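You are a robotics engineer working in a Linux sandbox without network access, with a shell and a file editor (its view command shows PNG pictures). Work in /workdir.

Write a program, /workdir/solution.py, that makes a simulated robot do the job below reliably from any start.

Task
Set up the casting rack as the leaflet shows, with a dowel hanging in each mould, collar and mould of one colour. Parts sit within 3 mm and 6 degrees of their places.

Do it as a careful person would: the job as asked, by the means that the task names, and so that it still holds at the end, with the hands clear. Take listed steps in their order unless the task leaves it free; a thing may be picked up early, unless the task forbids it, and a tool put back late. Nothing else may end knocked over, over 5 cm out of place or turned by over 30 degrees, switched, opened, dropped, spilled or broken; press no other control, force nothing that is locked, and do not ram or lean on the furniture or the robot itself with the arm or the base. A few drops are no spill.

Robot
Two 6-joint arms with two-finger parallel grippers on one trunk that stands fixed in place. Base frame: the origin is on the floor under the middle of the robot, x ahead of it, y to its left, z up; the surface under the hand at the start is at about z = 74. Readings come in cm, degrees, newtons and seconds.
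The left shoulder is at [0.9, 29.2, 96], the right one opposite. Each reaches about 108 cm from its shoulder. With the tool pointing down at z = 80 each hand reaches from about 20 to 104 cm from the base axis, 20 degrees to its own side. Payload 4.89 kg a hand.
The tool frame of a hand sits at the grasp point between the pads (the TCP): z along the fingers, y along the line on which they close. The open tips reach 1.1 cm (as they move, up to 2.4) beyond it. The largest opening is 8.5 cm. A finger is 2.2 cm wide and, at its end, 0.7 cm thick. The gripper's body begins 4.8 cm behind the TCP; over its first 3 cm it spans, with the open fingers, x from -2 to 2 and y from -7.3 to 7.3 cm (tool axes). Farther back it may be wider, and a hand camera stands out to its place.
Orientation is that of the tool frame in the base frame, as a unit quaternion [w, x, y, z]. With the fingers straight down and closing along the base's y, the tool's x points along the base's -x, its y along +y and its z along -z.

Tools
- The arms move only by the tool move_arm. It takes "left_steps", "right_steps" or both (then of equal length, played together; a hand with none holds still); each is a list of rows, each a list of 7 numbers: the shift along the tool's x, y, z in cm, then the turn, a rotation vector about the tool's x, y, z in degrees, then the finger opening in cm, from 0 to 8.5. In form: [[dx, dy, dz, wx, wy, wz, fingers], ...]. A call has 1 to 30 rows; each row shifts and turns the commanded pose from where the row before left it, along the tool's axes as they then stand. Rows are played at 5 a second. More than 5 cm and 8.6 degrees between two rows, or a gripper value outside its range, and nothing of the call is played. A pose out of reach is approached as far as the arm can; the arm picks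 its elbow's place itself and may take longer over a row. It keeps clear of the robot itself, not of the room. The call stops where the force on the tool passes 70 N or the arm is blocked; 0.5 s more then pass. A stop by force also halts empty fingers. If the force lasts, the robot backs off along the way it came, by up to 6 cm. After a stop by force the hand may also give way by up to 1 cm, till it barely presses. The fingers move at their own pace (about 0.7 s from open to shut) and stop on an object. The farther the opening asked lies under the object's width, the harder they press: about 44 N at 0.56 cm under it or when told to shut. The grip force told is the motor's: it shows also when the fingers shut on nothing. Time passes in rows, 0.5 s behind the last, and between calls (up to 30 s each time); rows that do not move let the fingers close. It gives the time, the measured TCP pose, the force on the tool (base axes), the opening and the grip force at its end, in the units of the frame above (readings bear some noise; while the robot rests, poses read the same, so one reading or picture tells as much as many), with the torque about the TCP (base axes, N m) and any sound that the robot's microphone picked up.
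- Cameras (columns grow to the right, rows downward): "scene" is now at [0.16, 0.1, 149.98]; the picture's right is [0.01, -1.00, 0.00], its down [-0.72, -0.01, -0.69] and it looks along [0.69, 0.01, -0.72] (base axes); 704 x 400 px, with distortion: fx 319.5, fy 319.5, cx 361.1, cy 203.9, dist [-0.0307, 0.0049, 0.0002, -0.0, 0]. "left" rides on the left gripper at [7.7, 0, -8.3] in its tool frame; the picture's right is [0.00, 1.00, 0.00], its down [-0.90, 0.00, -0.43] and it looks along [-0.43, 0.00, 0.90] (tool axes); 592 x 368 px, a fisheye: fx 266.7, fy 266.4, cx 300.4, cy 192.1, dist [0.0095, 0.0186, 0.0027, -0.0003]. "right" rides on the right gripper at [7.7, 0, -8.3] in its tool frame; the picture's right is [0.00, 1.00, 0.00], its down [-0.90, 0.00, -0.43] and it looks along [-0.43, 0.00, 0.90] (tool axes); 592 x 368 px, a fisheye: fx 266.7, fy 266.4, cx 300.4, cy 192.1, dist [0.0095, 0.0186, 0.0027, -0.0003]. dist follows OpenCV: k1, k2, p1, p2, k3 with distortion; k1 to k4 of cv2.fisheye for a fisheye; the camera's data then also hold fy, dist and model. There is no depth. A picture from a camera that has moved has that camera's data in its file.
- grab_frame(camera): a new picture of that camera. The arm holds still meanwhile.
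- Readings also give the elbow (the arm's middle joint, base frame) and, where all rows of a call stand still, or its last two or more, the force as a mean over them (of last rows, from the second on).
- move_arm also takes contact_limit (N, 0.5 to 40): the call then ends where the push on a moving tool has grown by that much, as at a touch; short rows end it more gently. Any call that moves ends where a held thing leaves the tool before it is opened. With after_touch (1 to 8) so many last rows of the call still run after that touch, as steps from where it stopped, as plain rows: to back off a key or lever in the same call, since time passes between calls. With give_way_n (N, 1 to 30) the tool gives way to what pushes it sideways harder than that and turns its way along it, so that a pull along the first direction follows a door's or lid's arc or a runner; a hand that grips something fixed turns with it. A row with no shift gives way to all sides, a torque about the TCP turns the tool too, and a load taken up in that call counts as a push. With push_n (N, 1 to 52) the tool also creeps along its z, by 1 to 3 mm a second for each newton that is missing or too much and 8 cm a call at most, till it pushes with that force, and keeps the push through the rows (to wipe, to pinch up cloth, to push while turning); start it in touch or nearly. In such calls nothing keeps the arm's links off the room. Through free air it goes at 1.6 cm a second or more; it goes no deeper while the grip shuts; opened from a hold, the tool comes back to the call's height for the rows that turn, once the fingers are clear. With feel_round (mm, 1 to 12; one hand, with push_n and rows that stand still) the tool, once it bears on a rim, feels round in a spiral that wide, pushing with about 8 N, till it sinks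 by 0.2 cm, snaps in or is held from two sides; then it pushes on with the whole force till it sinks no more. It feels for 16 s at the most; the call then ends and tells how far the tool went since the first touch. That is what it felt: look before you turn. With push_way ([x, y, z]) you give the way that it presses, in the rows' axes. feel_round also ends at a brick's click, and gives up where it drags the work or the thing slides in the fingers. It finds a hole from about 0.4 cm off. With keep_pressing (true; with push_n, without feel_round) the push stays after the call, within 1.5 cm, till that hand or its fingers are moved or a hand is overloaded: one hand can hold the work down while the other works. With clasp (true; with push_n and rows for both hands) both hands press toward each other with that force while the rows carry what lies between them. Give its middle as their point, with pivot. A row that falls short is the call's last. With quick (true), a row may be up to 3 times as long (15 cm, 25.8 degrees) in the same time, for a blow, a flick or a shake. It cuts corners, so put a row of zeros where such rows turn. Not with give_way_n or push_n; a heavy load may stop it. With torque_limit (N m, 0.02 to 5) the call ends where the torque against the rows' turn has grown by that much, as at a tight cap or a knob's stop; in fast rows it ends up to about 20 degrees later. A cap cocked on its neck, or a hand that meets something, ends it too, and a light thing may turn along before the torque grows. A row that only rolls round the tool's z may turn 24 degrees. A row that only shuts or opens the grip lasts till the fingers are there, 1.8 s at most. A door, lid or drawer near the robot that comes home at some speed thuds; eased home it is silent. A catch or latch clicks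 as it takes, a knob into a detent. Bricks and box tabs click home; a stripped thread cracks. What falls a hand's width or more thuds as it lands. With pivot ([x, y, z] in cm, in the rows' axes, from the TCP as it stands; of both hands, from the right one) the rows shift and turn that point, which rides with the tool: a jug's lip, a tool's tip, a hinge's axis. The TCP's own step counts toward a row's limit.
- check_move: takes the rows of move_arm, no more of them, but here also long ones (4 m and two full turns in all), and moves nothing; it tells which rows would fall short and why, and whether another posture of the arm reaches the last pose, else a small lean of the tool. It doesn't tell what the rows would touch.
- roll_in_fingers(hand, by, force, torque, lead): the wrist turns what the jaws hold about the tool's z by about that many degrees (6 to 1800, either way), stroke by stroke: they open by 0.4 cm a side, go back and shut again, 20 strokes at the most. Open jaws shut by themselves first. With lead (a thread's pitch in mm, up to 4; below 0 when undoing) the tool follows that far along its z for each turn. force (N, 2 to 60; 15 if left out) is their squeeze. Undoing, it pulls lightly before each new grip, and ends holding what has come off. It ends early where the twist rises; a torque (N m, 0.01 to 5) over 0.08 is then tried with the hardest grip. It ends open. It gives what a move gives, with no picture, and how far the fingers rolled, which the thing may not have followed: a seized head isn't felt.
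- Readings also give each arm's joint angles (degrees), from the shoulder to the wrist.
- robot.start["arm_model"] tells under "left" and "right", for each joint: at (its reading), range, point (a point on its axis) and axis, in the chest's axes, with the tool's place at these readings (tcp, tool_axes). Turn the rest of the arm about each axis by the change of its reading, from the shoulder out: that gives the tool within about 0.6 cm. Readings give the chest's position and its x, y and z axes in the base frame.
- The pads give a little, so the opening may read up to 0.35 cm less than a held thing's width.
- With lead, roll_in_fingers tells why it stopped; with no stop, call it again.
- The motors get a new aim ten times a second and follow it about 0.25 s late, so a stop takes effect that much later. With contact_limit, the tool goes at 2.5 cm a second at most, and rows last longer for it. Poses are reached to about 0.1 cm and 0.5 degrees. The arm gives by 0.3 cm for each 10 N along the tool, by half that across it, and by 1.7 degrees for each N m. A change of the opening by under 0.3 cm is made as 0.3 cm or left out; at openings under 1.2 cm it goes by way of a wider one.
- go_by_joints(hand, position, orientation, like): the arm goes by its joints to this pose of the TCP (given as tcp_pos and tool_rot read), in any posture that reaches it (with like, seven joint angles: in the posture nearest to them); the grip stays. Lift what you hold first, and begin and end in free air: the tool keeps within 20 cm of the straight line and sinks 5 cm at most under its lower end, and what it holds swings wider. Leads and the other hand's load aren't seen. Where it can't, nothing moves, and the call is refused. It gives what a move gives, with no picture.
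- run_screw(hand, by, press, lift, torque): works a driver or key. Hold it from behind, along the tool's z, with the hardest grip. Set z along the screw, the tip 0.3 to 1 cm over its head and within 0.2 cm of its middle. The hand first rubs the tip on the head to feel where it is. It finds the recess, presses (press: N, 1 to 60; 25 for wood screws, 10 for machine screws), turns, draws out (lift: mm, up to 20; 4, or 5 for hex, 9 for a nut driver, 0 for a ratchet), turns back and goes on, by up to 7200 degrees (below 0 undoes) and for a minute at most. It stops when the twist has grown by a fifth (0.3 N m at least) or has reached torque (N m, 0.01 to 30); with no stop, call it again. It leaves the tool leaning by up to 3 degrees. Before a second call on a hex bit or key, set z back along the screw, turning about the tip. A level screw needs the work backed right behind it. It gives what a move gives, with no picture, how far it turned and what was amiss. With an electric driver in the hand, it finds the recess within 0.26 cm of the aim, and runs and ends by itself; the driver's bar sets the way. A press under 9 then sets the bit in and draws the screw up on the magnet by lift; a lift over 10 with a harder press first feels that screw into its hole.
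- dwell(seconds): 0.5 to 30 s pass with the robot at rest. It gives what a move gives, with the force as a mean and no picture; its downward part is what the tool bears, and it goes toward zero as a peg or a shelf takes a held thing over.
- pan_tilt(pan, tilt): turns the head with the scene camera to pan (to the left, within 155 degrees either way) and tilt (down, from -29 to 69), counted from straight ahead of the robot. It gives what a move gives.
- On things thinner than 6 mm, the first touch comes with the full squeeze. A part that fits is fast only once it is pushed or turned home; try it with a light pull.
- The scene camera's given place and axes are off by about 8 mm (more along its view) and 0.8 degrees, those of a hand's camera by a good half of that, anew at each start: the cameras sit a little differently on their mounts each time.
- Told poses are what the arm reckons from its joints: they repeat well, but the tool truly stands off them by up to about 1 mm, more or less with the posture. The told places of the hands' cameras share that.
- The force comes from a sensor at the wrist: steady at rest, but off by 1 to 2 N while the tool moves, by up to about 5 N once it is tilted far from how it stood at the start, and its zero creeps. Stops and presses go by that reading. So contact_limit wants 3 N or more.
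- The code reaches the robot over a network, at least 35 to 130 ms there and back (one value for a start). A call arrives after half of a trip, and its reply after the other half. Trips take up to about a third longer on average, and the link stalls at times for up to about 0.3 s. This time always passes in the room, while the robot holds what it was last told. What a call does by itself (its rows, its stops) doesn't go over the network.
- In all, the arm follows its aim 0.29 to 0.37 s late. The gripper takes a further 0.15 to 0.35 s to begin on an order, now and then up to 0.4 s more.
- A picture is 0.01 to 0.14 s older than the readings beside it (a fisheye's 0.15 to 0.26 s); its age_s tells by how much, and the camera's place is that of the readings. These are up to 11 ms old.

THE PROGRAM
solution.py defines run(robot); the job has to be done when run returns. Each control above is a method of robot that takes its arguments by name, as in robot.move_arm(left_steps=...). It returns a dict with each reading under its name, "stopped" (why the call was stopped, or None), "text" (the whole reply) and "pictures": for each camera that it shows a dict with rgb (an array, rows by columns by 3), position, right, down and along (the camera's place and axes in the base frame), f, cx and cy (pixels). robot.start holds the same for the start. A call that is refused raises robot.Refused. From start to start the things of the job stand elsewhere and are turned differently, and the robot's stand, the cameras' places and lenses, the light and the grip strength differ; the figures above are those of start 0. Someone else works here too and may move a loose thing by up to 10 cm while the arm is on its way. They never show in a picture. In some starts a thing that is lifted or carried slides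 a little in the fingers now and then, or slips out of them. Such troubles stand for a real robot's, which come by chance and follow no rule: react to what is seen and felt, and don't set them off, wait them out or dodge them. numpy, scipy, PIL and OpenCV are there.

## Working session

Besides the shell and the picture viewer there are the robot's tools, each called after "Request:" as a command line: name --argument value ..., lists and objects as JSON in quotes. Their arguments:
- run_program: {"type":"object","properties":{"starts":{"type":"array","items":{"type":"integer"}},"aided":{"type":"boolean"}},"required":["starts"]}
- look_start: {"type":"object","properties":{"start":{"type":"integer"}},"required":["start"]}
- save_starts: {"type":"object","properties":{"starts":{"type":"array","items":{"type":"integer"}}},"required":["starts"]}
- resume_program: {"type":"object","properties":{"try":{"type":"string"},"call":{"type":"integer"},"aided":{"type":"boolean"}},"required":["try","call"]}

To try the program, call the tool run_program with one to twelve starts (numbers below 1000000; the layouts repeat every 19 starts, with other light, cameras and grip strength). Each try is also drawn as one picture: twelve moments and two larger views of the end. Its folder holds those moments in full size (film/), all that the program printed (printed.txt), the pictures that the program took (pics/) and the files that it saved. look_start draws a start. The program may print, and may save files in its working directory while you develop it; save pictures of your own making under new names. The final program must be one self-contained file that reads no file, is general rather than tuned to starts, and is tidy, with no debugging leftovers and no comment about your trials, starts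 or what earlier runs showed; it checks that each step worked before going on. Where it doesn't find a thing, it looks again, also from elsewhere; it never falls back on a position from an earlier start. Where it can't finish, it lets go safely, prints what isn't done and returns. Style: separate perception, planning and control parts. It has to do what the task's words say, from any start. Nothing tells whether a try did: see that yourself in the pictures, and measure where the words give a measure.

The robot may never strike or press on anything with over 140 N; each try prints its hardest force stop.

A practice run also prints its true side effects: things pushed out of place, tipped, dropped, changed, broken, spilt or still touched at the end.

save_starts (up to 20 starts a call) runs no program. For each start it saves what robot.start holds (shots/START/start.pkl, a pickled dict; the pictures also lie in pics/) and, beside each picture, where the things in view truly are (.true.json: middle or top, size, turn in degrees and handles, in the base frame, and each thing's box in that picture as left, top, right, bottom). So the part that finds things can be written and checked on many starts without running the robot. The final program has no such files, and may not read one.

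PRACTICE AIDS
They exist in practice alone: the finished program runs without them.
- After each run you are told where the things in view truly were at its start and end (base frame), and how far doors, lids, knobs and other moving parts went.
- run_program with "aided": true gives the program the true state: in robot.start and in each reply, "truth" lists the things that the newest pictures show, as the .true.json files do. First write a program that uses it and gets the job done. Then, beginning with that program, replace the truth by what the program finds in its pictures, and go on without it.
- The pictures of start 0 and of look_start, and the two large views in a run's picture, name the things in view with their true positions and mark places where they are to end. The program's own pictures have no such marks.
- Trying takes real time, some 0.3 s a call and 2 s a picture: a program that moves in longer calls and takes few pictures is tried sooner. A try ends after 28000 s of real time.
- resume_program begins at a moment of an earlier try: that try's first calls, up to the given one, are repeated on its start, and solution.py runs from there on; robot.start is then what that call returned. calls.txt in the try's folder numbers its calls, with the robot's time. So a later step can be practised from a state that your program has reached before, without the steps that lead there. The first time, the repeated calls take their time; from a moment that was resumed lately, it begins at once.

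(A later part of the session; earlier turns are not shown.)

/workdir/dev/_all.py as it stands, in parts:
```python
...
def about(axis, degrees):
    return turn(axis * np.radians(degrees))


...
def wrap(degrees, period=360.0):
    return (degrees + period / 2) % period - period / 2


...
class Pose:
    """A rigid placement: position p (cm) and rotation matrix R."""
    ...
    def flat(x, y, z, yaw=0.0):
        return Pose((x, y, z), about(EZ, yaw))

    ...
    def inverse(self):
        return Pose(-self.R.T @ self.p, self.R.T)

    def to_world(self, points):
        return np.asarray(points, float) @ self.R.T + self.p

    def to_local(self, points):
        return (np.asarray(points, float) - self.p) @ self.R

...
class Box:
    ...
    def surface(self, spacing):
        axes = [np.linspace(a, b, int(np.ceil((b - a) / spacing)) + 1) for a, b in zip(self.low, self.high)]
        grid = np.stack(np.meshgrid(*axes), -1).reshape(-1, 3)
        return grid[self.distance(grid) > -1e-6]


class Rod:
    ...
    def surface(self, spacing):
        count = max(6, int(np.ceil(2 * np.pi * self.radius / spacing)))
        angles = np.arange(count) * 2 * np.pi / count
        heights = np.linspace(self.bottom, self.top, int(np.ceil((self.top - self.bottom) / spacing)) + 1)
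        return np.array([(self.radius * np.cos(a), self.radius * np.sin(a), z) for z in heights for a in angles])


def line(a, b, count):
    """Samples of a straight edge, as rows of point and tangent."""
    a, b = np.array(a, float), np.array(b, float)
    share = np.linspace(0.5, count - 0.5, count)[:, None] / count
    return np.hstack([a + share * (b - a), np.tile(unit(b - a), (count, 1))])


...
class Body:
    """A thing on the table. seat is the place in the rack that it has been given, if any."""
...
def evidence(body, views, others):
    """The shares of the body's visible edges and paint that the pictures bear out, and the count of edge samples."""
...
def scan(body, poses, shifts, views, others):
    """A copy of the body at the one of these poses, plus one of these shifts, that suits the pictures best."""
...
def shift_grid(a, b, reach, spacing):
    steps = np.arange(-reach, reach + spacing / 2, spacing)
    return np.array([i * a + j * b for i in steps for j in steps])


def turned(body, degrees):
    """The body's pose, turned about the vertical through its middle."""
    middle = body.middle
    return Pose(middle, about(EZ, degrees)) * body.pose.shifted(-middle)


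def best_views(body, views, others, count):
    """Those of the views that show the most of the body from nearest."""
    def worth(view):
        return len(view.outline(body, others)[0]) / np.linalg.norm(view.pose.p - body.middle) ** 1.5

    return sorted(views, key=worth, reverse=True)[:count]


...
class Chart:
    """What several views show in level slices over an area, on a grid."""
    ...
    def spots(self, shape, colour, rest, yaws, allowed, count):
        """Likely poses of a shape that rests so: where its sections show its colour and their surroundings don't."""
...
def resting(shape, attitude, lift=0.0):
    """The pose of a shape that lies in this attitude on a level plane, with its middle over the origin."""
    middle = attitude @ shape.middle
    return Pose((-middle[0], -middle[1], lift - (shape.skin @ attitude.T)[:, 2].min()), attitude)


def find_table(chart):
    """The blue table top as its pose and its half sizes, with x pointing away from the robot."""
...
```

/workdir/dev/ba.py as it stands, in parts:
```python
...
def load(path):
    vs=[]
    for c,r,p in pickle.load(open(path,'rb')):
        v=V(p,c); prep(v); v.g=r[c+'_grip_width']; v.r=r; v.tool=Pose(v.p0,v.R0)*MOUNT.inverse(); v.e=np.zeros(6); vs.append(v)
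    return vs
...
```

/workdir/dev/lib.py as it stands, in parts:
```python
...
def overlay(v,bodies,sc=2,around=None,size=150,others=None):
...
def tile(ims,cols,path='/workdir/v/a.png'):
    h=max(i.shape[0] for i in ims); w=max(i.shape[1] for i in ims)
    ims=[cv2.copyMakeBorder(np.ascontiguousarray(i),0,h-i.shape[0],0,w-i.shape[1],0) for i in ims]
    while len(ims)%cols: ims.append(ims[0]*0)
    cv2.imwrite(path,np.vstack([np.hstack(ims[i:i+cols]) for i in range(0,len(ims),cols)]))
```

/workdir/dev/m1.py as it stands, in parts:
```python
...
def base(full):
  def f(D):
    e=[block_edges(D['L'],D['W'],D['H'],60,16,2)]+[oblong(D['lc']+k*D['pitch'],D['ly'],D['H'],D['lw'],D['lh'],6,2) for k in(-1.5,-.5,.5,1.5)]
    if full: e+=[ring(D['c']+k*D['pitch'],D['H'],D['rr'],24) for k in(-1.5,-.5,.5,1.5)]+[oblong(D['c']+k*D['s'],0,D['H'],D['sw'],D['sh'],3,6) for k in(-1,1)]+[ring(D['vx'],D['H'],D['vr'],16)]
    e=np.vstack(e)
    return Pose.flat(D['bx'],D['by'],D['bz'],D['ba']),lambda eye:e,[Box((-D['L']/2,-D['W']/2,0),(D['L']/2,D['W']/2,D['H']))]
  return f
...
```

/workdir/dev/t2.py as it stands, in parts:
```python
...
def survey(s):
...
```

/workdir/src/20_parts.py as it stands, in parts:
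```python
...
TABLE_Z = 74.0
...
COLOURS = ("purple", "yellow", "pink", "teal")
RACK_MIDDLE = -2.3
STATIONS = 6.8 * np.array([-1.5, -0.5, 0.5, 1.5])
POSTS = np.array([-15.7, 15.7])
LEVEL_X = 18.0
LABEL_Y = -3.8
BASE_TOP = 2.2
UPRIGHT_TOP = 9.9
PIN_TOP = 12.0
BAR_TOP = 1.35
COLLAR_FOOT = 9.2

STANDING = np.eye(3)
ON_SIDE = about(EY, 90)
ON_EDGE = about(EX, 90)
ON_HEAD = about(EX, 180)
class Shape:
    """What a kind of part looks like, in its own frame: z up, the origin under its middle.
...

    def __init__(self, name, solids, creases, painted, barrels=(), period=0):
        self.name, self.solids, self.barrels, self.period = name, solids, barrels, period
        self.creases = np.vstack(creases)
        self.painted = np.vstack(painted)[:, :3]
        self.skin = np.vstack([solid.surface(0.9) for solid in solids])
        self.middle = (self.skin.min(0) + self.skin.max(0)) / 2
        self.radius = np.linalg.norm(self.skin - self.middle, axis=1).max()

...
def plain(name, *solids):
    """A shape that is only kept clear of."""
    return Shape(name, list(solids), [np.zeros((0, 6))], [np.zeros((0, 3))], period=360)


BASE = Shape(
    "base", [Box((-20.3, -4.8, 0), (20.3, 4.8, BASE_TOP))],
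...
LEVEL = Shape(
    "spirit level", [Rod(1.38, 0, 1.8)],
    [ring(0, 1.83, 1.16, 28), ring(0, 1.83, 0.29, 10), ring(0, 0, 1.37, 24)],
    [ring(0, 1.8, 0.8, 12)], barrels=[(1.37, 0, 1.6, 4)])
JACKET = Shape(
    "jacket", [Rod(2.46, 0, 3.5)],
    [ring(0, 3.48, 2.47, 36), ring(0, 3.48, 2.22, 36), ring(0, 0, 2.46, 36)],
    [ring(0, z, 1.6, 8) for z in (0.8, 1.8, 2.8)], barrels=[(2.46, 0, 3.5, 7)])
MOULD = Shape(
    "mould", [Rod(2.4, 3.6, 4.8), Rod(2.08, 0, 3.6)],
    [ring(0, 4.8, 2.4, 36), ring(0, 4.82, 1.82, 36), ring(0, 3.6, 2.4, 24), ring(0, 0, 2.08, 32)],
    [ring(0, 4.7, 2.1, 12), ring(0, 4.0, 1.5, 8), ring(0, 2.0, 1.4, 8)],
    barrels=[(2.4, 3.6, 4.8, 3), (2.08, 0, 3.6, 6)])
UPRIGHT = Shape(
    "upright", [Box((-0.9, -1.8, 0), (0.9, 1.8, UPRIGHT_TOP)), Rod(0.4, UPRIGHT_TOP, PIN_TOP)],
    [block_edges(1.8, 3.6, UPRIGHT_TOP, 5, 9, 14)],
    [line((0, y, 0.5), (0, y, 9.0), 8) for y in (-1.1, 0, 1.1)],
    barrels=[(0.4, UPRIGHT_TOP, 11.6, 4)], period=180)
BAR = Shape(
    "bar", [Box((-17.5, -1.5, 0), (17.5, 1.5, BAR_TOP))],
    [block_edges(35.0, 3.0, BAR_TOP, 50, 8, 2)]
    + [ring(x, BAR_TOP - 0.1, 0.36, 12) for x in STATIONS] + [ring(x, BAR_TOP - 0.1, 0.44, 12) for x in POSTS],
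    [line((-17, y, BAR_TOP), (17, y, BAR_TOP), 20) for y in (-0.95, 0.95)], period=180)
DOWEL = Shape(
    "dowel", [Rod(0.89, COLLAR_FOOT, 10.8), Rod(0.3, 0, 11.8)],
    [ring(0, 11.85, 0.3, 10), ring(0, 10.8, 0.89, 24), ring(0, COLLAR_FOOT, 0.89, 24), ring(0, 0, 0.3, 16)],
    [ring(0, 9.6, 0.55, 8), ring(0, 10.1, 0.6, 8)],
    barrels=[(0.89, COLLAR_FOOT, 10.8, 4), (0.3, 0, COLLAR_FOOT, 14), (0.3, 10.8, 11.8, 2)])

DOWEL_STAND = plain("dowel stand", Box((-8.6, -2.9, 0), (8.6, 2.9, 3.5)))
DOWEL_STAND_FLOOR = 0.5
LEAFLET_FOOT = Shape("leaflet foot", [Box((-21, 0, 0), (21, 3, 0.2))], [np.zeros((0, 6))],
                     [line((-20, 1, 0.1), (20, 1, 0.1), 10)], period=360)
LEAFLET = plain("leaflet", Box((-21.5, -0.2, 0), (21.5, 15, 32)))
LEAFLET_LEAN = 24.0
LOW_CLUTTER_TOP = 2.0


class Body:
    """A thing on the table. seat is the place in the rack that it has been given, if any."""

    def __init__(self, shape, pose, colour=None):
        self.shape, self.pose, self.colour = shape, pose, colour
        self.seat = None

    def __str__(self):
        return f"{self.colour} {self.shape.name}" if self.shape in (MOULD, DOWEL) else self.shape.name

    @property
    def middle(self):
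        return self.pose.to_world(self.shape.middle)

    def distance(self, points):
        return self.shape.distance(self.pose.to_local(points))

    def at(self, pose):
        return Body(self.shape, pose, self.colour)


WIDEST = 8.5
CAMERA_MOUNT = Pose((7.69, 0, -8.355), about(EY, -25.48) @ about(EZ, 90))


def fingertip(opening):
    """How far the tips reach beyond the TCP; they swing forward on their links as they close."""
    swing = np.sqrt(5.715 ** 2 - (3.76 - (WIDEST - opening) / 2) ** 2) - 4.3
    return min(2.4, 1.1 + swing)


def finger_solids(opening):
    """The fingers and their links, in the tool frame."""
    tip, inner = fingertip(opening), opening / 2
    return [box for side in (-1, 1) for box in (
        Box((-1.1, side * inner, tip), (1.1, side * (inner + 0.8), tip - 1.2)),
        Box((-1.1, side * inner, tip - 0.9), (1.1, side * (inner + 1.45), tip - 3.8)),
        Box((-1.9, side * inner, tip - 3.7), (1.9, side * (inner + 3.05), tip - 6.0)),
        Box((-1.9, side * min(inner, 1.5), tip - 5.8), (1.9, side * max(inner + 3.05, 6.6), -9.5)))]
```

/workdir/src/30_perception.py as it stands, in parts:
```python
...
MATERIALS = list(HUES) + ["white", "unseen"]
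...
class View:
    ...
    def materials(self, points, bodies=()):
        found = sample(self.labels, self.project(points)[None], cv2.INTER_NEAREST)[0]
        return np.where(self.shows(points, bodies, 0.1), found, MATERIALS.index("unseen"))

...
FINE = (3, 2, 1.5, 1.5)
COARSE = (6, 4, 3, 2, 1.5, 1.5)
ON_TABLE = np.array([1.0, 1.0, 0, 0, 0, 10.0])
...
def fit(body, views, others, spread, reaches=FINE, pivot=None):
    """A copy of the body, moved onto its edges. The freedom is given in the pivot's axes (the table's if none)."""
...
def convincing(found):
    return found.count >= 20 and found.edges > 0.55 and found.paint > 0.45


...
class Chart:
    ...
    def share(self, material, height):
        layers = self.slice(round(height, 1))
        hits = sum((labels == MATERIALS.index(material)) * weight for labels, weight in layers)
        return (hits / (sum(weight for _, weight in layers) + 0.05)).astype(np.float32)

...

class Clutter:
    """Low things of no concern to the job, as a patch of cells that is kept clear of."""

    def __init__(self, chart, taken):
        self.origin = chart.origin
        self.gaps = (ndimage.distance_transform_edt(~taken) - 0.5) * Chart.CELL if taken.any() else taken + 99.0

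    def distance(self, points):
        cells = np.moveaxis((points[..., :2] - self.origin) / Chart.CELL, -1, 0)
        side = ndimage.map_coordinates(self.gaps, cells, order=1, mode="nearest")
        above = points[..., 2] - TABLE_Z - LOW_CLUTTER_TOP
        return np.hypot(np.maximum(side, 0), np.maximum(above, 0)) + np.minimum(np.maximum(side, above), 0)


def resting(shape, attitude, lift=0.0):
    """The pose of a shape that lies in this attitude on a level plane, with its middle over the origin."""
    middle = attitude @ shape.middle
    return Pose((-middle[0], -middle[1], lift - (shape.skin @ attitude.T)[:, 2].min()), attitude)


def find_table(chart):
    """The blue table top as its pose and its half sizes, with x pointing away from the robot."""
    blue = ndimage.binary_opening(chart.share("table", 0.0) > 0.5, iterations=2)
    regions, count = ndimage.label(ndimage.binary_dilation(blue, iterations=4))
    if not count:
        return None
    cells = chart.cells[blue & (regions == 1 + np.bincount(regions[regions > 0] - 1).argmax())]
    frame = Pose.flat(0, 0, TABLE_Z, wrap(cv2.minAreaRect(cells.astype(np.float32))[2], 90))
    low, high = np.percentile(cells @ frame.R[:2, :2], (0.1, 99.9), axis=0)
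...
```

View /workdir/v/a.png

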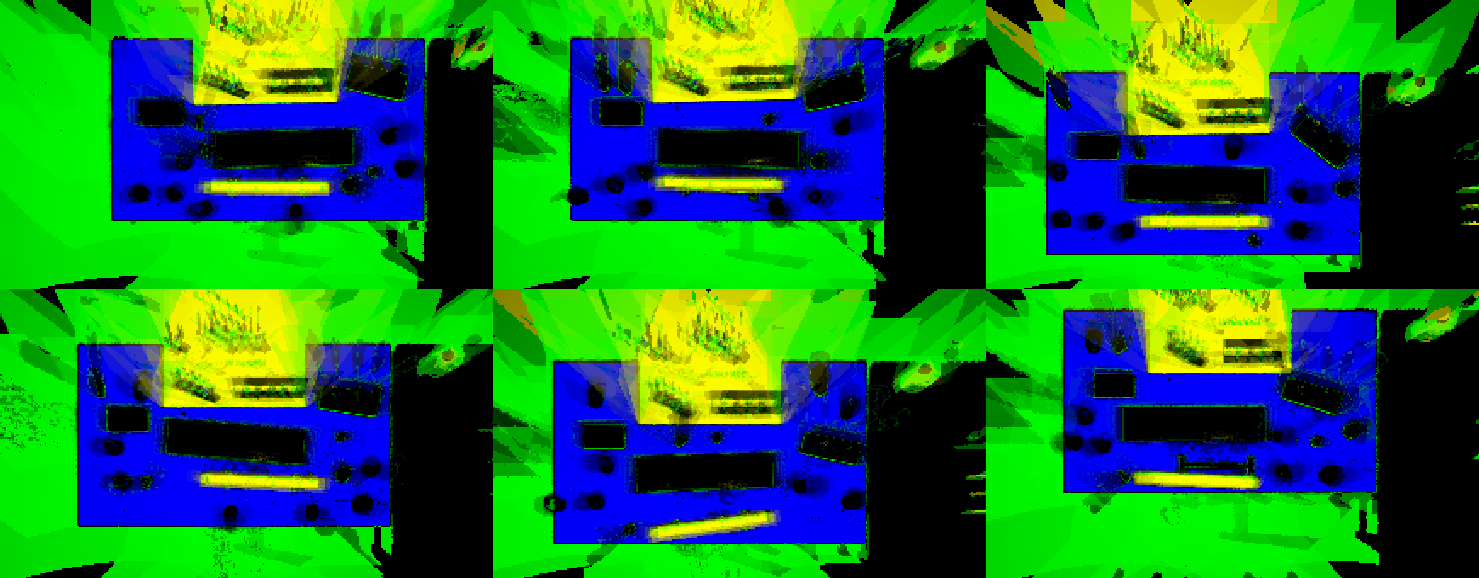

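```bash
cd /workdir; cat > dev/t3.py <<'E'
from t2 import *
ims=[]
for s in (5,4):
    vs,b,T=survey(s)
    ch=Chart(vs,(35,-70),(120,75)); tp,half=find_table(ch)
    allowed=(np.abs(tp.to_local(np.dstack([ch.cells,ch.cells[...,:1]*0]))[...,:2])<half).all(-1)
    for lift in (0,.6,1.2):
        pose=ch.spots(BAR,'white',resting(BAR,STANDING,lift),np.arange(0,180,3),allowed,1)[0]
        body=Body(BAR,pose,'white'); near=best_views(body,vs,[b],5)
        body=scan(body,[turned(body,a) for a in (-3,-1.5,0,1.5,3)],shift_grid(EX,EY,1.2,0.2),near,[b])
        body=fit(body,near,[b],[1,1,1,5,5,5],COARSE,body.pose)
        print(s,lift,body.pose.p.round(2),Rotation.from_matrix(body.pose.R).as_euler('ZYX',degrees=True).round(1),evidence(body,near,[b]))
    ims+=[overlay(v,[body],sc=1.2) for v in near[:2]]
tile(ims,2)
E
python3 dev/t3.py
```

```text
5 0 [63.62 13.04 74.4 ] [87.1 -0.5 24.2] Evidence(edges=np.float64(0.6162850302997291), paint=np.float64(0.9347826086956522), count=880)
5 0.6 [64.25 12.9  74.67] [ 87.3  -0.1 -24.4] Evidence(edges=np.float64(0.9912663755458515), paint=np.float64(0.996875), count=916)
5 1.2 [63.63 12.89 74.47] [87.2 -0.2 25.4] Evidence(edges=np.float64(0.5944492173810209), paint=np.float64(0.9228395061728395), count=841)
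4 0 [50.8  10.59 75.25] [97.3 -0.   0.7] Evidence(edges=np.float64(0.9413020277481323), paint=np.float64(0.9969135802469136), count=937)
4 0.6 [50.8  10.59 75.25] [97.3 -0.   0.7] Evidence(edges=np.float64(0.9413020277481323), paint=np.float64(0.9969135802469136), count=937)
4 1.2 [50.8  10.59 75.25] [97.3 -0.   0.6] Evidence(edges=np.float64(0.9413020277481323), paint=np.float64(0.9969135802469136), count=937)
```

View /workdir/v/a.png

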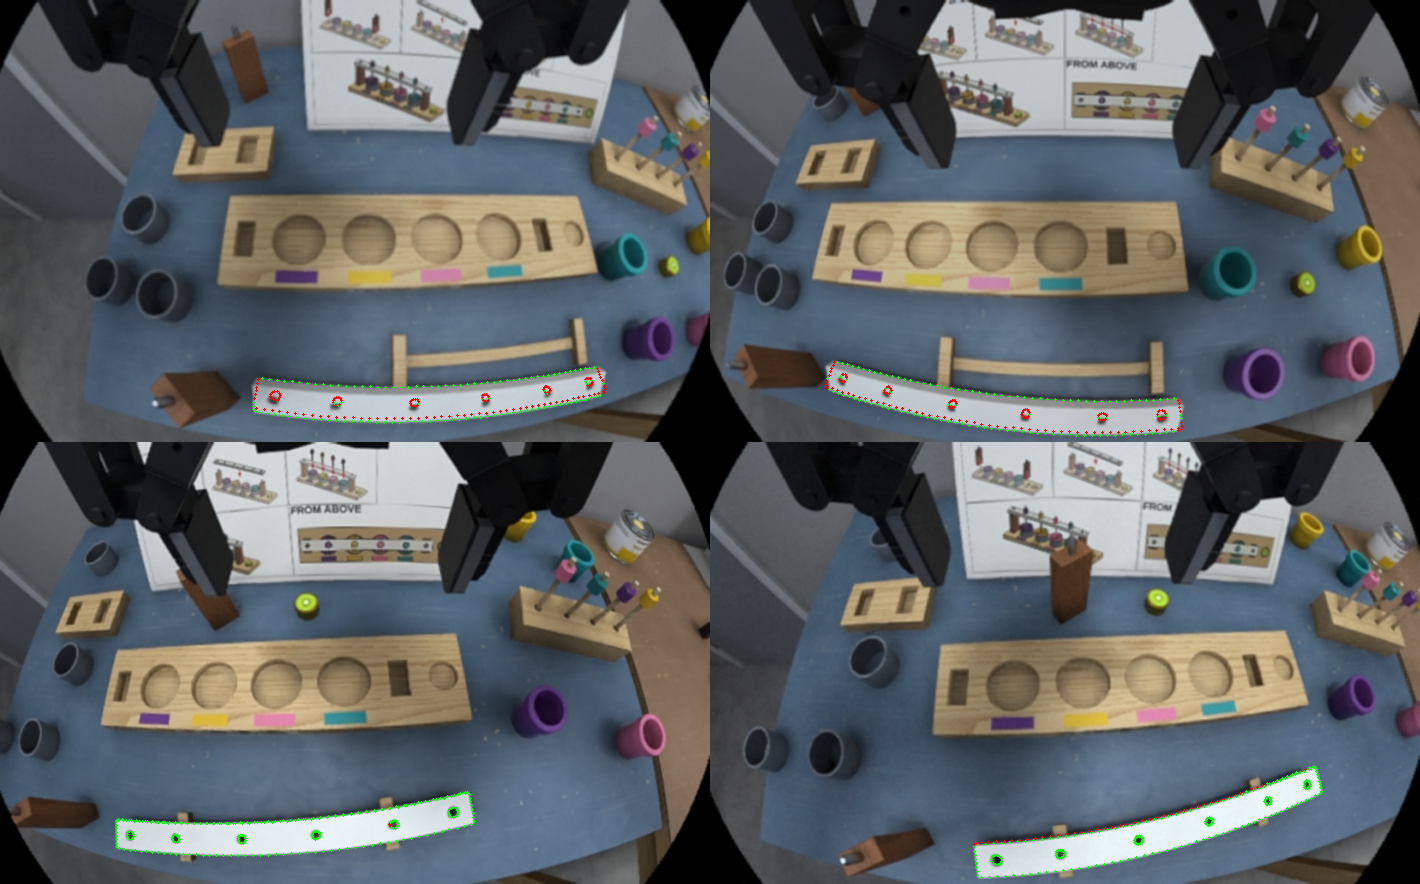

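```bash
cd /workdir; df -h . | tail -1; ls runs/005_start0 runs/005_start0/pics | head -30; head -8 runs/005_start0/calls.txt
python3 - <<'E'
import pickle,numpy as np,glob
from PIL import Image
L=pickle.load(open('runs/005_start0/log.pkl','rb'))
f=sorted(glob.glob('runs/005_start0/pics/*.png'))
for x in f[:5]:
    a=np.array(Image.open(x).convert('RGB')); print(x,a.shape, a.shape==L[0][2]['rgb'].shape and np.abs(a.astype(int)-L[0][2]['rgb']).max())
print(L[3][1]['text'])
E
```

```text
/dev/vda        252G  1.6G   80G   2% /
runs/005_start0:
calls.txt
film
film.png
log.pkl
pics
printed.txt
solution.py

runs/005_start0/pics:
000_left.json
000_left.png
000_right.json
000_right.png
000_scene.json
000_scene.png
002_left.json
002_left.png
004_right.json
004_right.png
008_left.json
008_left.png
011_left.json
011_left.png
013_left.json
013_left.png
016_left.json
016_left.png
018_left.json
018_left.png
1 2.7 s move_arm
2 2.9 s grab_frame
3 4.8 s move_arm
4 5.0 s grab_frame
5 7.3 s move_arm
6 10.3 s move_arm
7 10.4 s grab_frame
8 12.8 s move_arm
runs/005_start0/pics/000_left.png (368, 592, 3) 255
runs/005_start0/pics/000_right.png (368, 592, 3) 231
runs/005_start0/pics/000_scene.png (400, 704, 3) False
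runs/005_start0/pics/002_left.png (368, 592, 3) 0
runs/005_start0/pics/004_right.png (368, 592, 3) 233
t: 12.8
left_tcp_pos: [67.83, 24.15, 96.04]
left_tool_rot: [0.0, -0.001, 1.0, 0.0]
left_force: [0.0, -0.2, 0.5]
left_mean force: [-0.53, 0.02, 0.28]
left_moment: [0.03, 0.01, -0.01]
left_grip_width: 8.52
left_finger_force: 0.1
left_joint angles: [4.1, 23.1, 0.0, 89.2, 112.3, 90.0, 4.1]
left_elbow: [22.6, 40.09, 135.1]
right_tcp_pos: [54.94, -47.97, 104.0]
right_tool_rot: [0.0, -0.001, 1.0, 0.001]
right_force: [-0.2, 0.5, 0.5]
right_mean force: [-0.09, 0.22, 0.52]
right_moment: [-0.08, -0.03, 0.01]
right_grip_width: 8.52
right_finger_force: 0.0
right_joint angles: [-22.8, -0.5, 0.0, 105.7, 105.2, 89.9, -22.9]
right_elbow: [5.89, -41.2, 138.5]
left joints allow a turn about the tool's z of: [180.0, -170.0]
chest position: [0.01, -0.0, 96.0]
chest axes: [[1.0, 0.0, 0.0], [0.0, 1.0, 0.0], [0.0, 0.0, 1.0]]
head pan, tilt: [0.7, 46.2]
```

```bash
cd /workdir; python3 - <<'E'
s=open('src/20_parts.py').read()
a=s.index('DOWEL_STAND = plain'); b=s.index('class Body:')
s=s[:a]+'''LEAFLET_FOOT = Shape("leaflet foot", [Box((-21, 0, 0), (21, 3, 0.2))], [np.zeros((0, 6))],
                     [line((-20, 1, 0.1), (20, 1, 0.1), 10)], period=360)
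LEAFLET = plain("leaflet", Box((-21.5, -0.2, 0), (21.5, 15, 32)))
LEAFLET_LEAN = 24.0

KIT = ([(UPRIGHT, "walnut", 2)] + [(shape, colour, 1) for shape in (MOULD, DOWEL) for colour in COLOURS]
       + [(JACKET, "grey", 4), (LEVEL, "lime", 1), (BAR, "white", 1)])


'''+s[b:]
s=s.replace('''    def at(self, pose):
        return Body(self.shape, pose, self.colour)

''','''    @property
    def skin(self):
        return self.pose.to_world(self.shape.skin)

    @property
    def standing(self):
        return self.pose.tilt < 8

    def at(self, pose):
        return Body(self.shape, pose, self.colour)


class Seat:
    """A part's place in the rack: its x along the base, the height of its foot, and that at which it first engages."""

    def __init__(self, shape, colour, x, height, mouth, supports=()):
        self.shape, self.colour, self.supports = shape, colour, supports
        self.place = Pose((x, 0, height))
        self.depth = mouth - height
        self.part = None

    def __str__(self):
        return str(Body(self.shape, self.place, self.colour))

    def target(self, base):
        """Where the part has to go, given where the parts that carry it really are."""
        nominal = base.pose * self.place
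        if not self.supports:
            return nominal
        if self.shape is BAR:
            a, b = [seat.part.pose.to_world(PIN_TOP * EZ) for seat in self.supports]
            return Pose.flat(*(a + b)[:2] / 2, nominal.p[2], np.degrees(np.arctan2(*(b - a)[1::-1])))
        support = self.supports[0]
        designed = base.pose * support.place
        return aligned(support.shape, support.part.pose, designed) * designed.inverse() * nominal


def aligned(shape, pose, other):
    """Of the poses in which a shape looks just as in this one, the nearest to the other."""
    between = pose.R.T @ other.R
    angle = np.degrees(np.arctan2(between[1, 0] - between[0, 1], between[0, 0] + between[1, 1]))
    return pose * Pose.flat(0, 0, 0, angle - wrap(angle, shape.period) if shape.period else angle)


def rack_seats(labels):
    """The seats in the leaflet's order, as one list for each of its steps."""
    jackets = [Seat(JACKET, "grey", RACK_MIDDLE + x, RECESS_FLOOR, BASE_TOP) for x in STATIONS]
    moulds = [Seat(MOULD, colour, RACK_MIDDLE + x, RECESS_FLOOR + JACKET_FLOOR, RECESS_FLOOR + JACKET_TOP, [jacket])
              for x, colour, jacket in zip(STATIONS, labels, jackets)]
    uprights = [Seat(UPRIGHT, "walnut", RACK_MIDDLE + x, SLOT_FLOOR, BASE_TOP) for x in POSTS]
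    bar = Seat(BAR, "white", RACK_MIDDLE, SLOT_FLOOR + UPRIGHT_TOP, SLOT_FLOOR + PIN_TOP, uprights)
    top = SLOT_FLOOR + UPRIGHT_TOP + BAR_TOP
    dowels = [Seat(DOWEL, colour, RACK_MIDDLE + x, top - COLLAR_FOOT, top, [bar]) for x, colour in zip(STATIONS, labels)]
    return [[Seat(LEVEL, "lime", LEVEL_X, LEVEL_FLOOR, BASE_TOP)], jackets, moulds, uprights, [bar], dowels]

''')
s=s.replace("BASE_TOP = 2.2\n","BASE_TOP = 2.2\nLEVEL_FLOOR, RECESS_FLOOR, SLOT_FLOOR = 1.45, 1.25, 0.75\nJACKET_FLOOR, JACKET_TOP = 0.2, 3.5\n")
s=s.replace("COLLAR_FOOT = 9.2\n","COLLAR_FOOT = 9.2\nDOWEL_STAND_FLOOR, BAR_REST_TOP = 0.5, 1.2\n")
s=s.replace('''        self.skin = np.vstack([solid.surface(0.9) for solid in solids])''','''        self.skin = np.vstack([solid.surface(spacing) for solid in solids])''')
s=s.replace("painted, barrels=(), period=0):","painted, barrels=(), period=0, spacing=0.9):")
s=s.replace("[np.zeros((0, 3))], period=360)\n\n\nBASE","[np.zeros((0, 3))], period=360, spacing=10)\n\n\nBASE")
open('src/20_parts.py','w').write(s)

s=open('src/30_perception.py').read()
a=s.index('class Clutter:'); b=s.index('def resting(')
s=s[:a]+'''class Clutter:
    """The wooden stands and rests, carved out of the views and kept as a field of distances."""

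    LAYERS = 9

    def __init__(self, chart, allowed, bodies):
        self.origin = np.r_[chart.origin, TABLE_Z]
        taken = allowed & (chart.share("table", 0.0) < 0.5)
        volume = np.zeros(taken.shape + (self.LAYERS + 8,), bool)
        for layer in range(self.LAYERS):
            cells = chart.cells[taken]
            if not len(cells):
                break
            points = np.c_[cells, np.full(len(cells), TABLE_Z + layer * Chart.CELL)]
            found = np.array([view.materials(points, bodies) for view in chart.views])
            seen = found != MATERIALS.index("unseen")
            solid = seen & (found != MATERIALS.index("table")) & (found != MATERIALS.index("grey"))
            taken[taken] = solid.sum(0) > 0.85 * seen.sum(0)
            volume[..., layer] = taken = ndimage.binary_opening(taken, np.ones((2, 2)))
        volume[0, 0, 0] = True
        self.gaps = ((ndimage.distance_transform_edt(~volume) - 0.5) * Chart.CELL).astype(np.float32)

    def distance(self, points):
        cells = np.moveaxis((points - self.origin) / Chart.CELL, -1, 0)
        return ndimage.map_coordinates(self.gaps, cells, order=1, mode="nearest")


'''+s[b:]
s+='''

def find_leaflet(chart, base):
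    """The leaflet, which leans back from a line behind the base."""
    behind = base.pose.to_local(np.dstack([chart.cells, np.zeros(chart.cells.shape[:2])]))[..., 1]
    away = np.sign(base.pose.R[0, 1])
    yaws = -90 + np.arange(-12, 12.1, 1.5)
    poses = chart.spots(LEAFLET_FOOT, "white", resting(LEAFLET_FOOT, STANDING), yaws, behind * away > 5, 1)
    return Body(LEAFLET, poses[0] * Pose(R=about(EX, -LEAFLET_LEAN))) if poses else None
'''
open('src/30_perception.py','w').write(s)
E
cat > src/35_scene.py <<'E'
# ---------------------------------------------------------------------------
# Perception: what is where
# ---------------------------------------------------------------------------

AREA = (30, -70), (120, 75)
LEANING = np.array([1.0, 1.0, 0, 2.0, 2.0, 0])
FREE = np.array([1.0, 1.0, 1.0, 8.0, 8.0, 8.0])


def usual_rests(shape):
    """The ways in which a part is laid out for the job."""
    if shape is BAR:
        return [resting(BAR, STANDING, lift) for lift in (BAR_REST_TOP, 0)] + [resting(BAR, about(EX, 24))]
    return [resting(shape, STANDING, DOWEL_STAND_FLOOR if shape is DOWEL else 0)]


def fallen_rests(shape):
    """The ways in which a part may come to lie, on the table or on the base."""
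    attitudes = {BAR: [ON_EDGE], DOWEL: [ON_SIDE], UPRIGHT: [ON_SIDE, ON_EDGE]}.get(shape, [ON_SIDE, ON_HEAD])
    return ([resting(shape, attitude) for attitude in attitudes]
            + [resting(shape, attitude, BASE_TOP) for attitude in attitudes + [STANDING]])


def yaws_to_try(shape, rest):
    """The turns about the vertical that make a resting shape look different."""
    if not shape.period and abs(rest.R[2, 2]) > 0.99:
        return np.zeros(1)
    return np.arange(0, 180 if rest.tilt < 1 else 360, 3 if shape is BAR else 12)


def merit(found):
    return (found.edges + 0.5 * found.paint) * convincing(found)


class Scene:
    """The base, the parts that are accounted for, and what has to be kept clear of."""

    def __init__(self, base):
        self.base = base
        self.parts = []
        self.fixtures = []
        self.table = None
        self.clutter = None

    def bodies(self, *left_out):
        return [body for body in [self.base] + self.parts + self.fixtures if body not in left_out]

    def loose(self, shape, colour):
        return [part for part in self.parts if (part.shape, part.colour, part.seat) == (shape, colour, None)]

    def missing(self):
        """The kinds of part of which some aren't accounted for, with their number."""
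        counts = [(shape, colour, count - sum((part.shape, part.colour) == (shape, colour) for part in self.parts))
                  for shape, colour, count in KIT]
        return [entry for entry in counts if entry[2] > 0]

    def on_table(self, places, margin=0.0):
        pose, half = self.table
        return (np.abs((places[..., :2] - pose.p[:2]) @ pose.R[:2, :2]) < half - margin).all(-1)

    def chart_room(self, chart):
        """Finds the table and the leaflet, and fences off the wall behind and the neighbour's table."""
        self.table, leaflet = find_table(chart), find_leaflet(chart, self.base)
        if not self.table or not leaflet:
            return False
        pose, (depth, width) = self.table
        wall = plain("wall", Box((depth + 0.5, -width - 30, 0), (depth + 10, width + 30, 80)))
        neighbour = plain("next table", Box((-depth, -width - 40, -5), (depth, -width - 5, 10)))
        self.fixtures = [leaflet, Body(wall, pose), Body(neighbour, pose)]
        return True

    def chart_clutter(self, chart):
        self.clutter = Clutter(chart, self.on_table(chart.cells), self.bodies())

    def move_rack(self, pose):
        """Notes a new pose of the base; what sits in it goes along."""
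        shift = pose * self.base.pose.inverse()
        for body in [self.base] + [part for part in self.parts if part.seat]:
            body.pose = shift * body.pose

    def forget(self, part):
        self.parts.remove(part)
        if part.seat:
            part.seat.part = None

    def search(self, chart):
        """Looks for the parts that aren't accounted for, first as they are laid out, then as they may have fallen."""
        for shape, colour, count in self.missing():
            guesses = self.guesses(chart, shape, colour, count, usual_rests(shape), shape is BAR)
            if sum(score > 1.2 for score, _ in guesses) < count:
                guesses += self.guesses(chart, shape, colour, count, fallen_rests(shape), True)
            for score, body in sorted(guesses, key=lambda guess: -guess[0]):
                apart = all(np.linalg.norm(body.middle - part.middle) > 2 for part in self.parts if part.shape is shape)
                if score and count and apart:
                    self.parts.append(body)
                    count -= 1

    def guesses(self, chart, shape, colour, count, rests, free):
        """Bodies fitted at the likeliest spots of a chart, each with its merit."""
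        others, found = self.bodies(), []
        allowed = self.on_table(chart.cells, -1.0)
        for rest in rests:
            yaws = yaws_to_try(shape, rest)
            turns = [0] if len(yaws) == 1 else (-3, -1.5, 0, 1.5, 3) if shape is BAR else np.arange(-16, 17, 4)
            if shape is UPRIGHT and rest.tilt < 1:
                turns = np.arange(-90, 90, 10)
            for pose in chart.spots(shape, colour, rest, yaws, allowed, count + 1 + (count > 1)):
                body = Body(shape, pose, colour)
                views = best_views(body, chart.views, others, 4 if free else 3)
                body = scan(body, [turned(body, angle) for angle in turns], shift_grid(EX, EY, 1.2, 0.2), views, others)
                if free:
                    body = fit(body, views, others, FREE, COARSE)
                else:
                    body = fit(body, views, others, LEANING if shape is DOWEL else ON_TABLE)
                found.append((merit(evidence(body, views, others)), body))
        return found

    def sighting(self, body, view, reach=1.0):
        """The body as this view shows it, if it is within reach of where it was believed to be; else None."""
        others = self.bodies(body)
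        turns = np.arange(-2, 3) * 12 / body.shape.radius if body.shape.period or not body.standing else [0]
        seen = scan(body, [turned(body, angle * min(reach, 0.5)) for angle in turns],
                    shift_grid(EX, EY, reach, 0.1), [view], others)
        seen = fit(seen, [view], others, LEANING if body.shape is DOWEL and body.standing else ON_TABLE)
        return seen if convincing(evidence(seen, [view], others)) else None

    def gone(self, view):
        """The loose parts near the camera that this view should show, but doesn't."""
        absent = []
        for part in self.parts:
            if not part.seat and np.linalg.norm(part.middle - view.pose.p) < 36:
                others = self.bodies(part)
                found = view.materials(part.pose.to_world(part.shape.painted), others)
                found = found[found != MATERIALS.index("unseen")]
                bare = (found == MATERIALS.index("table")).sum()
                if bare > max(3, 0.4 * len(found)) and not self.sighting(part, view):
                    absent.append(part)
        return absent

    def held(self, part, view, grip):
        """The part as this view shows it between the fingers, where it was last held by this grip; else None."""
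        others = self.bodies(part)
        expected = part.at(view.tool * grip.inverse())
        pads = view.tool * Pose((0, 0, fingertip(view.opening) - PAD_DEPTH))
        spread = np.array([0.4, 0.15, 0.4, 1.0, 4.0, 1.0])
        seen = fit(expected, [view], others, spread, COARSE, pads)
        found = evidence(seen, [view], others)
        if found.edges < 0.75:
            span = 60 / part.shape.radius + 6
            swings = [pads * Pose(R=about(EY, angle)) * pads.inverse() * expected.pose
                      for angle in np.linspace(-span, span, 25)]
            slid = scan(expected, swings, shift_grid(pads.R[:, 0], pads.R[:, 2], 1.5, 0.1), [view], others)
            slid = fit(slid, [view], others, spread, FINE, pads)
            better = evidence(slid, [view], others)
            if merit(better) > merit(found):
                seen, found = slid, better
        return seen if convincing(found) else None
E
cat > dev/t4.py <<'E'
from t2 import *
ims=[]
for s in range(6):
    vs,b,T=survey(s); t=time.time()
    sc=Scene(b); ch=Chart(vs,*AREA); ok=sc.chart_room(ch); t1=time.time(); sc.search(ch); t2=time.time(); sc.chart_clutter(ch)
    lf=sc.fixtures[0].pose
    print(s,ok,lf.p.round(1),round(lf.yaw,1),[(a.name,c,n) for a,c,n in sc.missing()],[(str(p),round(p.pose.tilt),p.pose.p.round(1)) for p in sc.parts if p.pose.tilt>3 or p.shape is BAR],np.round([t1-t,t2-t1,time.time()-t2],1))
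    h=(sc.clutter.gaps<0).sum(2)
    a=np.dstack([ch.share('table',0.0)*120,h*28,ch.share('white',0.0)*150])
    for bb in sc.bodies():
        if bb.shape.name in('wall','next table'): continue
        for q in bb.skin:
            i,j=np.round((q[:2]-ch.origin)/.5).astype(int)
            if q[2]<74.6+(bb.shape is BAR)*2 and 0<=i<a.shape[0] and 0<=j<a.shape[1]: a[i,j]=(255,255,255) if bb.shape is LEAFLET else (80,80,255)
    ims.append(cv2.resize(a.clip(0,255).astype(np.uint8)[::-1,::-1],None,fx=1.7,fy=1.7,interpolation=cv2.INTER_NEAREST))
    pickle.dump(dict(base=(b.pose.p,b.pose.R),parts=[(p.shape.name,p.colour,p.pose.p,p.pose.R) for p in sc.parts],leaf=(lf.p,lf.R),gaps=sc.clutter.gaps,table=(sc.table[0].p,sc.table[0].R,sc.table[1])),open(f'dev/scene{s}.pkl','wb'))
tile(ims,3)
E
rm -f v/a.png; python3 dev/t4.py
```

```text
0 True [89.5 -3.5 74. ] -88.5 [] [('spirit level', 97, array([ 92.6, -22.8,  77.9])), ('bar', 3, array([90.9, -5.7, 74. ]))] [ 1.1 16.8  0.9]
1 True [90.  7. 74.] -88.5 [] [('bar', 2, array([91.4,  4.5, 74.5]))] [ 1.2 13.2  0.9]
2 True [80.5 11.5 74. ] -88.5 [] [('bar', 0, array([55. , 11.1, 75.2]))] [ 1.2 13.9  0.7]
3 True [85.  6. 74.] -91.5 [] [('bar', 2, array([63.5, -1.8, 75.3]))] [ 1.3 14.2  0.8]
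4 True [80.5 11.5 74. ] -90.0 [] [('bar', 1, array([50.8, 10.6, 75.3]))] [ 1.3 14.   0.7]
5 True [95.5  6.5 74. ] -90.0 [] [('bar', 24, array([64.2, 12.9, 74.7]))] [ 1.3 13.9  0.8]
```

View /workdir/v/a.png

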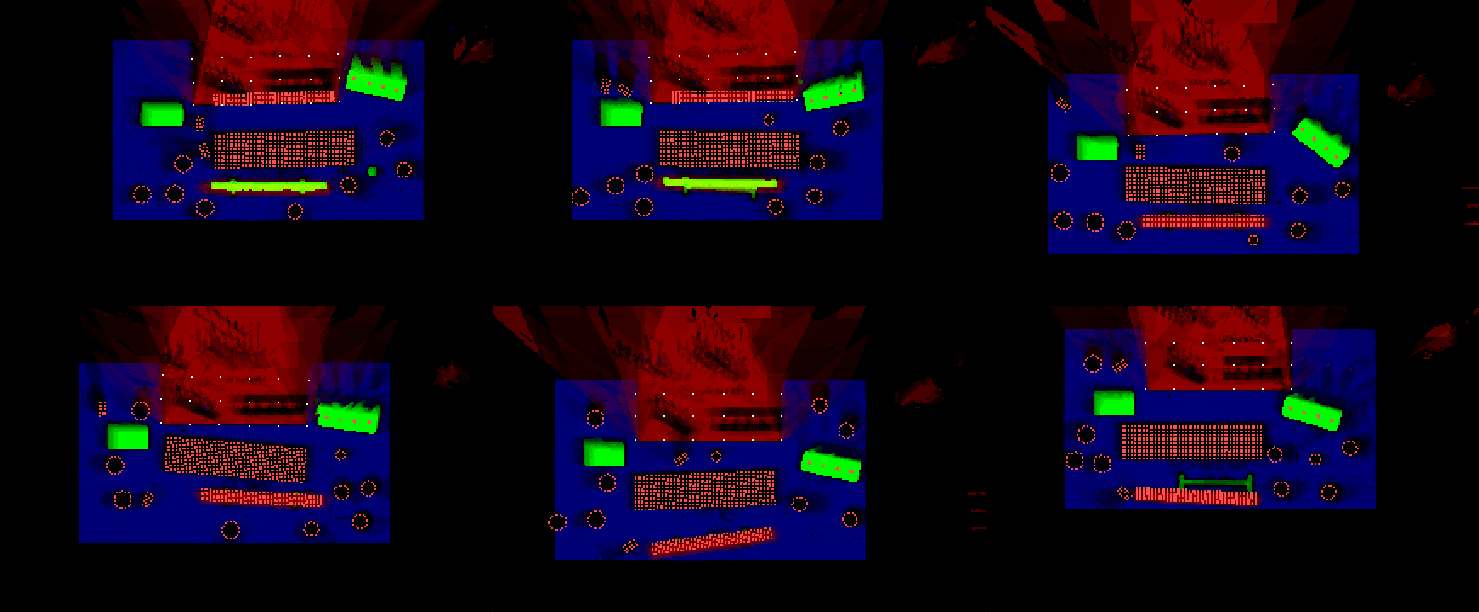

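```bash
cd /workdir; cat > dev/t3.py <<'E'
from t2 import *
ims=[]
for s in (0,1,4):
    vs,b,T=survey(s)
    t=[x for x in T if 'level' in x['name']][0]
    body=Body(LEVEL,Pose.flat(*t['centre'][:2],74),'lime')
    near=best_views(body,vs,[b],3)
    for v in near:
        bb=fit(body,[v],[b],ON_TABLE,FINE); print(s,evidence(bb,[v],[b]),(bb.pose.p-body.pose.p).round(2))
        ims.append(overlay(v,[],sc=4,around=bb.middle,size=56)); ims.append(overlay(v,[bb],sc=4,around=bb.middle,size=56))
tile(ims,6)
E
rm v/a.png; python3 dev/t3.py
```

```text
0 Evidence(edges=np.float64(0.6896551724137931), paint=np.float64(0.9615384615384616), count=58) [-0.04  0.05  0.  ]
0 Evidence(edges=np.float64(0.7627118644067796), paint=np.float64(0.9615384615384616), count=59) [-0.13 -0.27  0.  ]
0 Evidence(edges=np.float64(0.6724137931034483), paint=np.float64(0.9615384615384616), count=58) [-0.02 -0.02  0.  ]
1 Evidence(edges=np.float64(0.896551724137931), paint=np.float64(0.9615384615384616), count=58) [-0.04  0.05  0.  ]
1 Evidence(edges=np.float64(0.896551724137931), paint=np.float64(0.9615384615384616), count=58) [-0.07 -0.02  0.  ]
1 Evidence(edges=np.float64(1.0), paint=np.float64(0.9615384615384616), count=58) [ 0.03 -0.23  0.  ]
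4 Evidence(edges=np.float64(0.9830508474576272), paint=np.float64(0.9615384615384616), count=59) [0.08 0.07 0.  ]
4 Evidence(edges=np.float64(0.9655172413793104), paint=np.float64(0.9615384615384616), count=58) [0.13 0.02 0.  ]
4 Evidence(edges=np.float64(0.9655172413793104), paint=np.float64(0.9615384615384616), count=58) [ 0.1  -0.05  0.  ]
```

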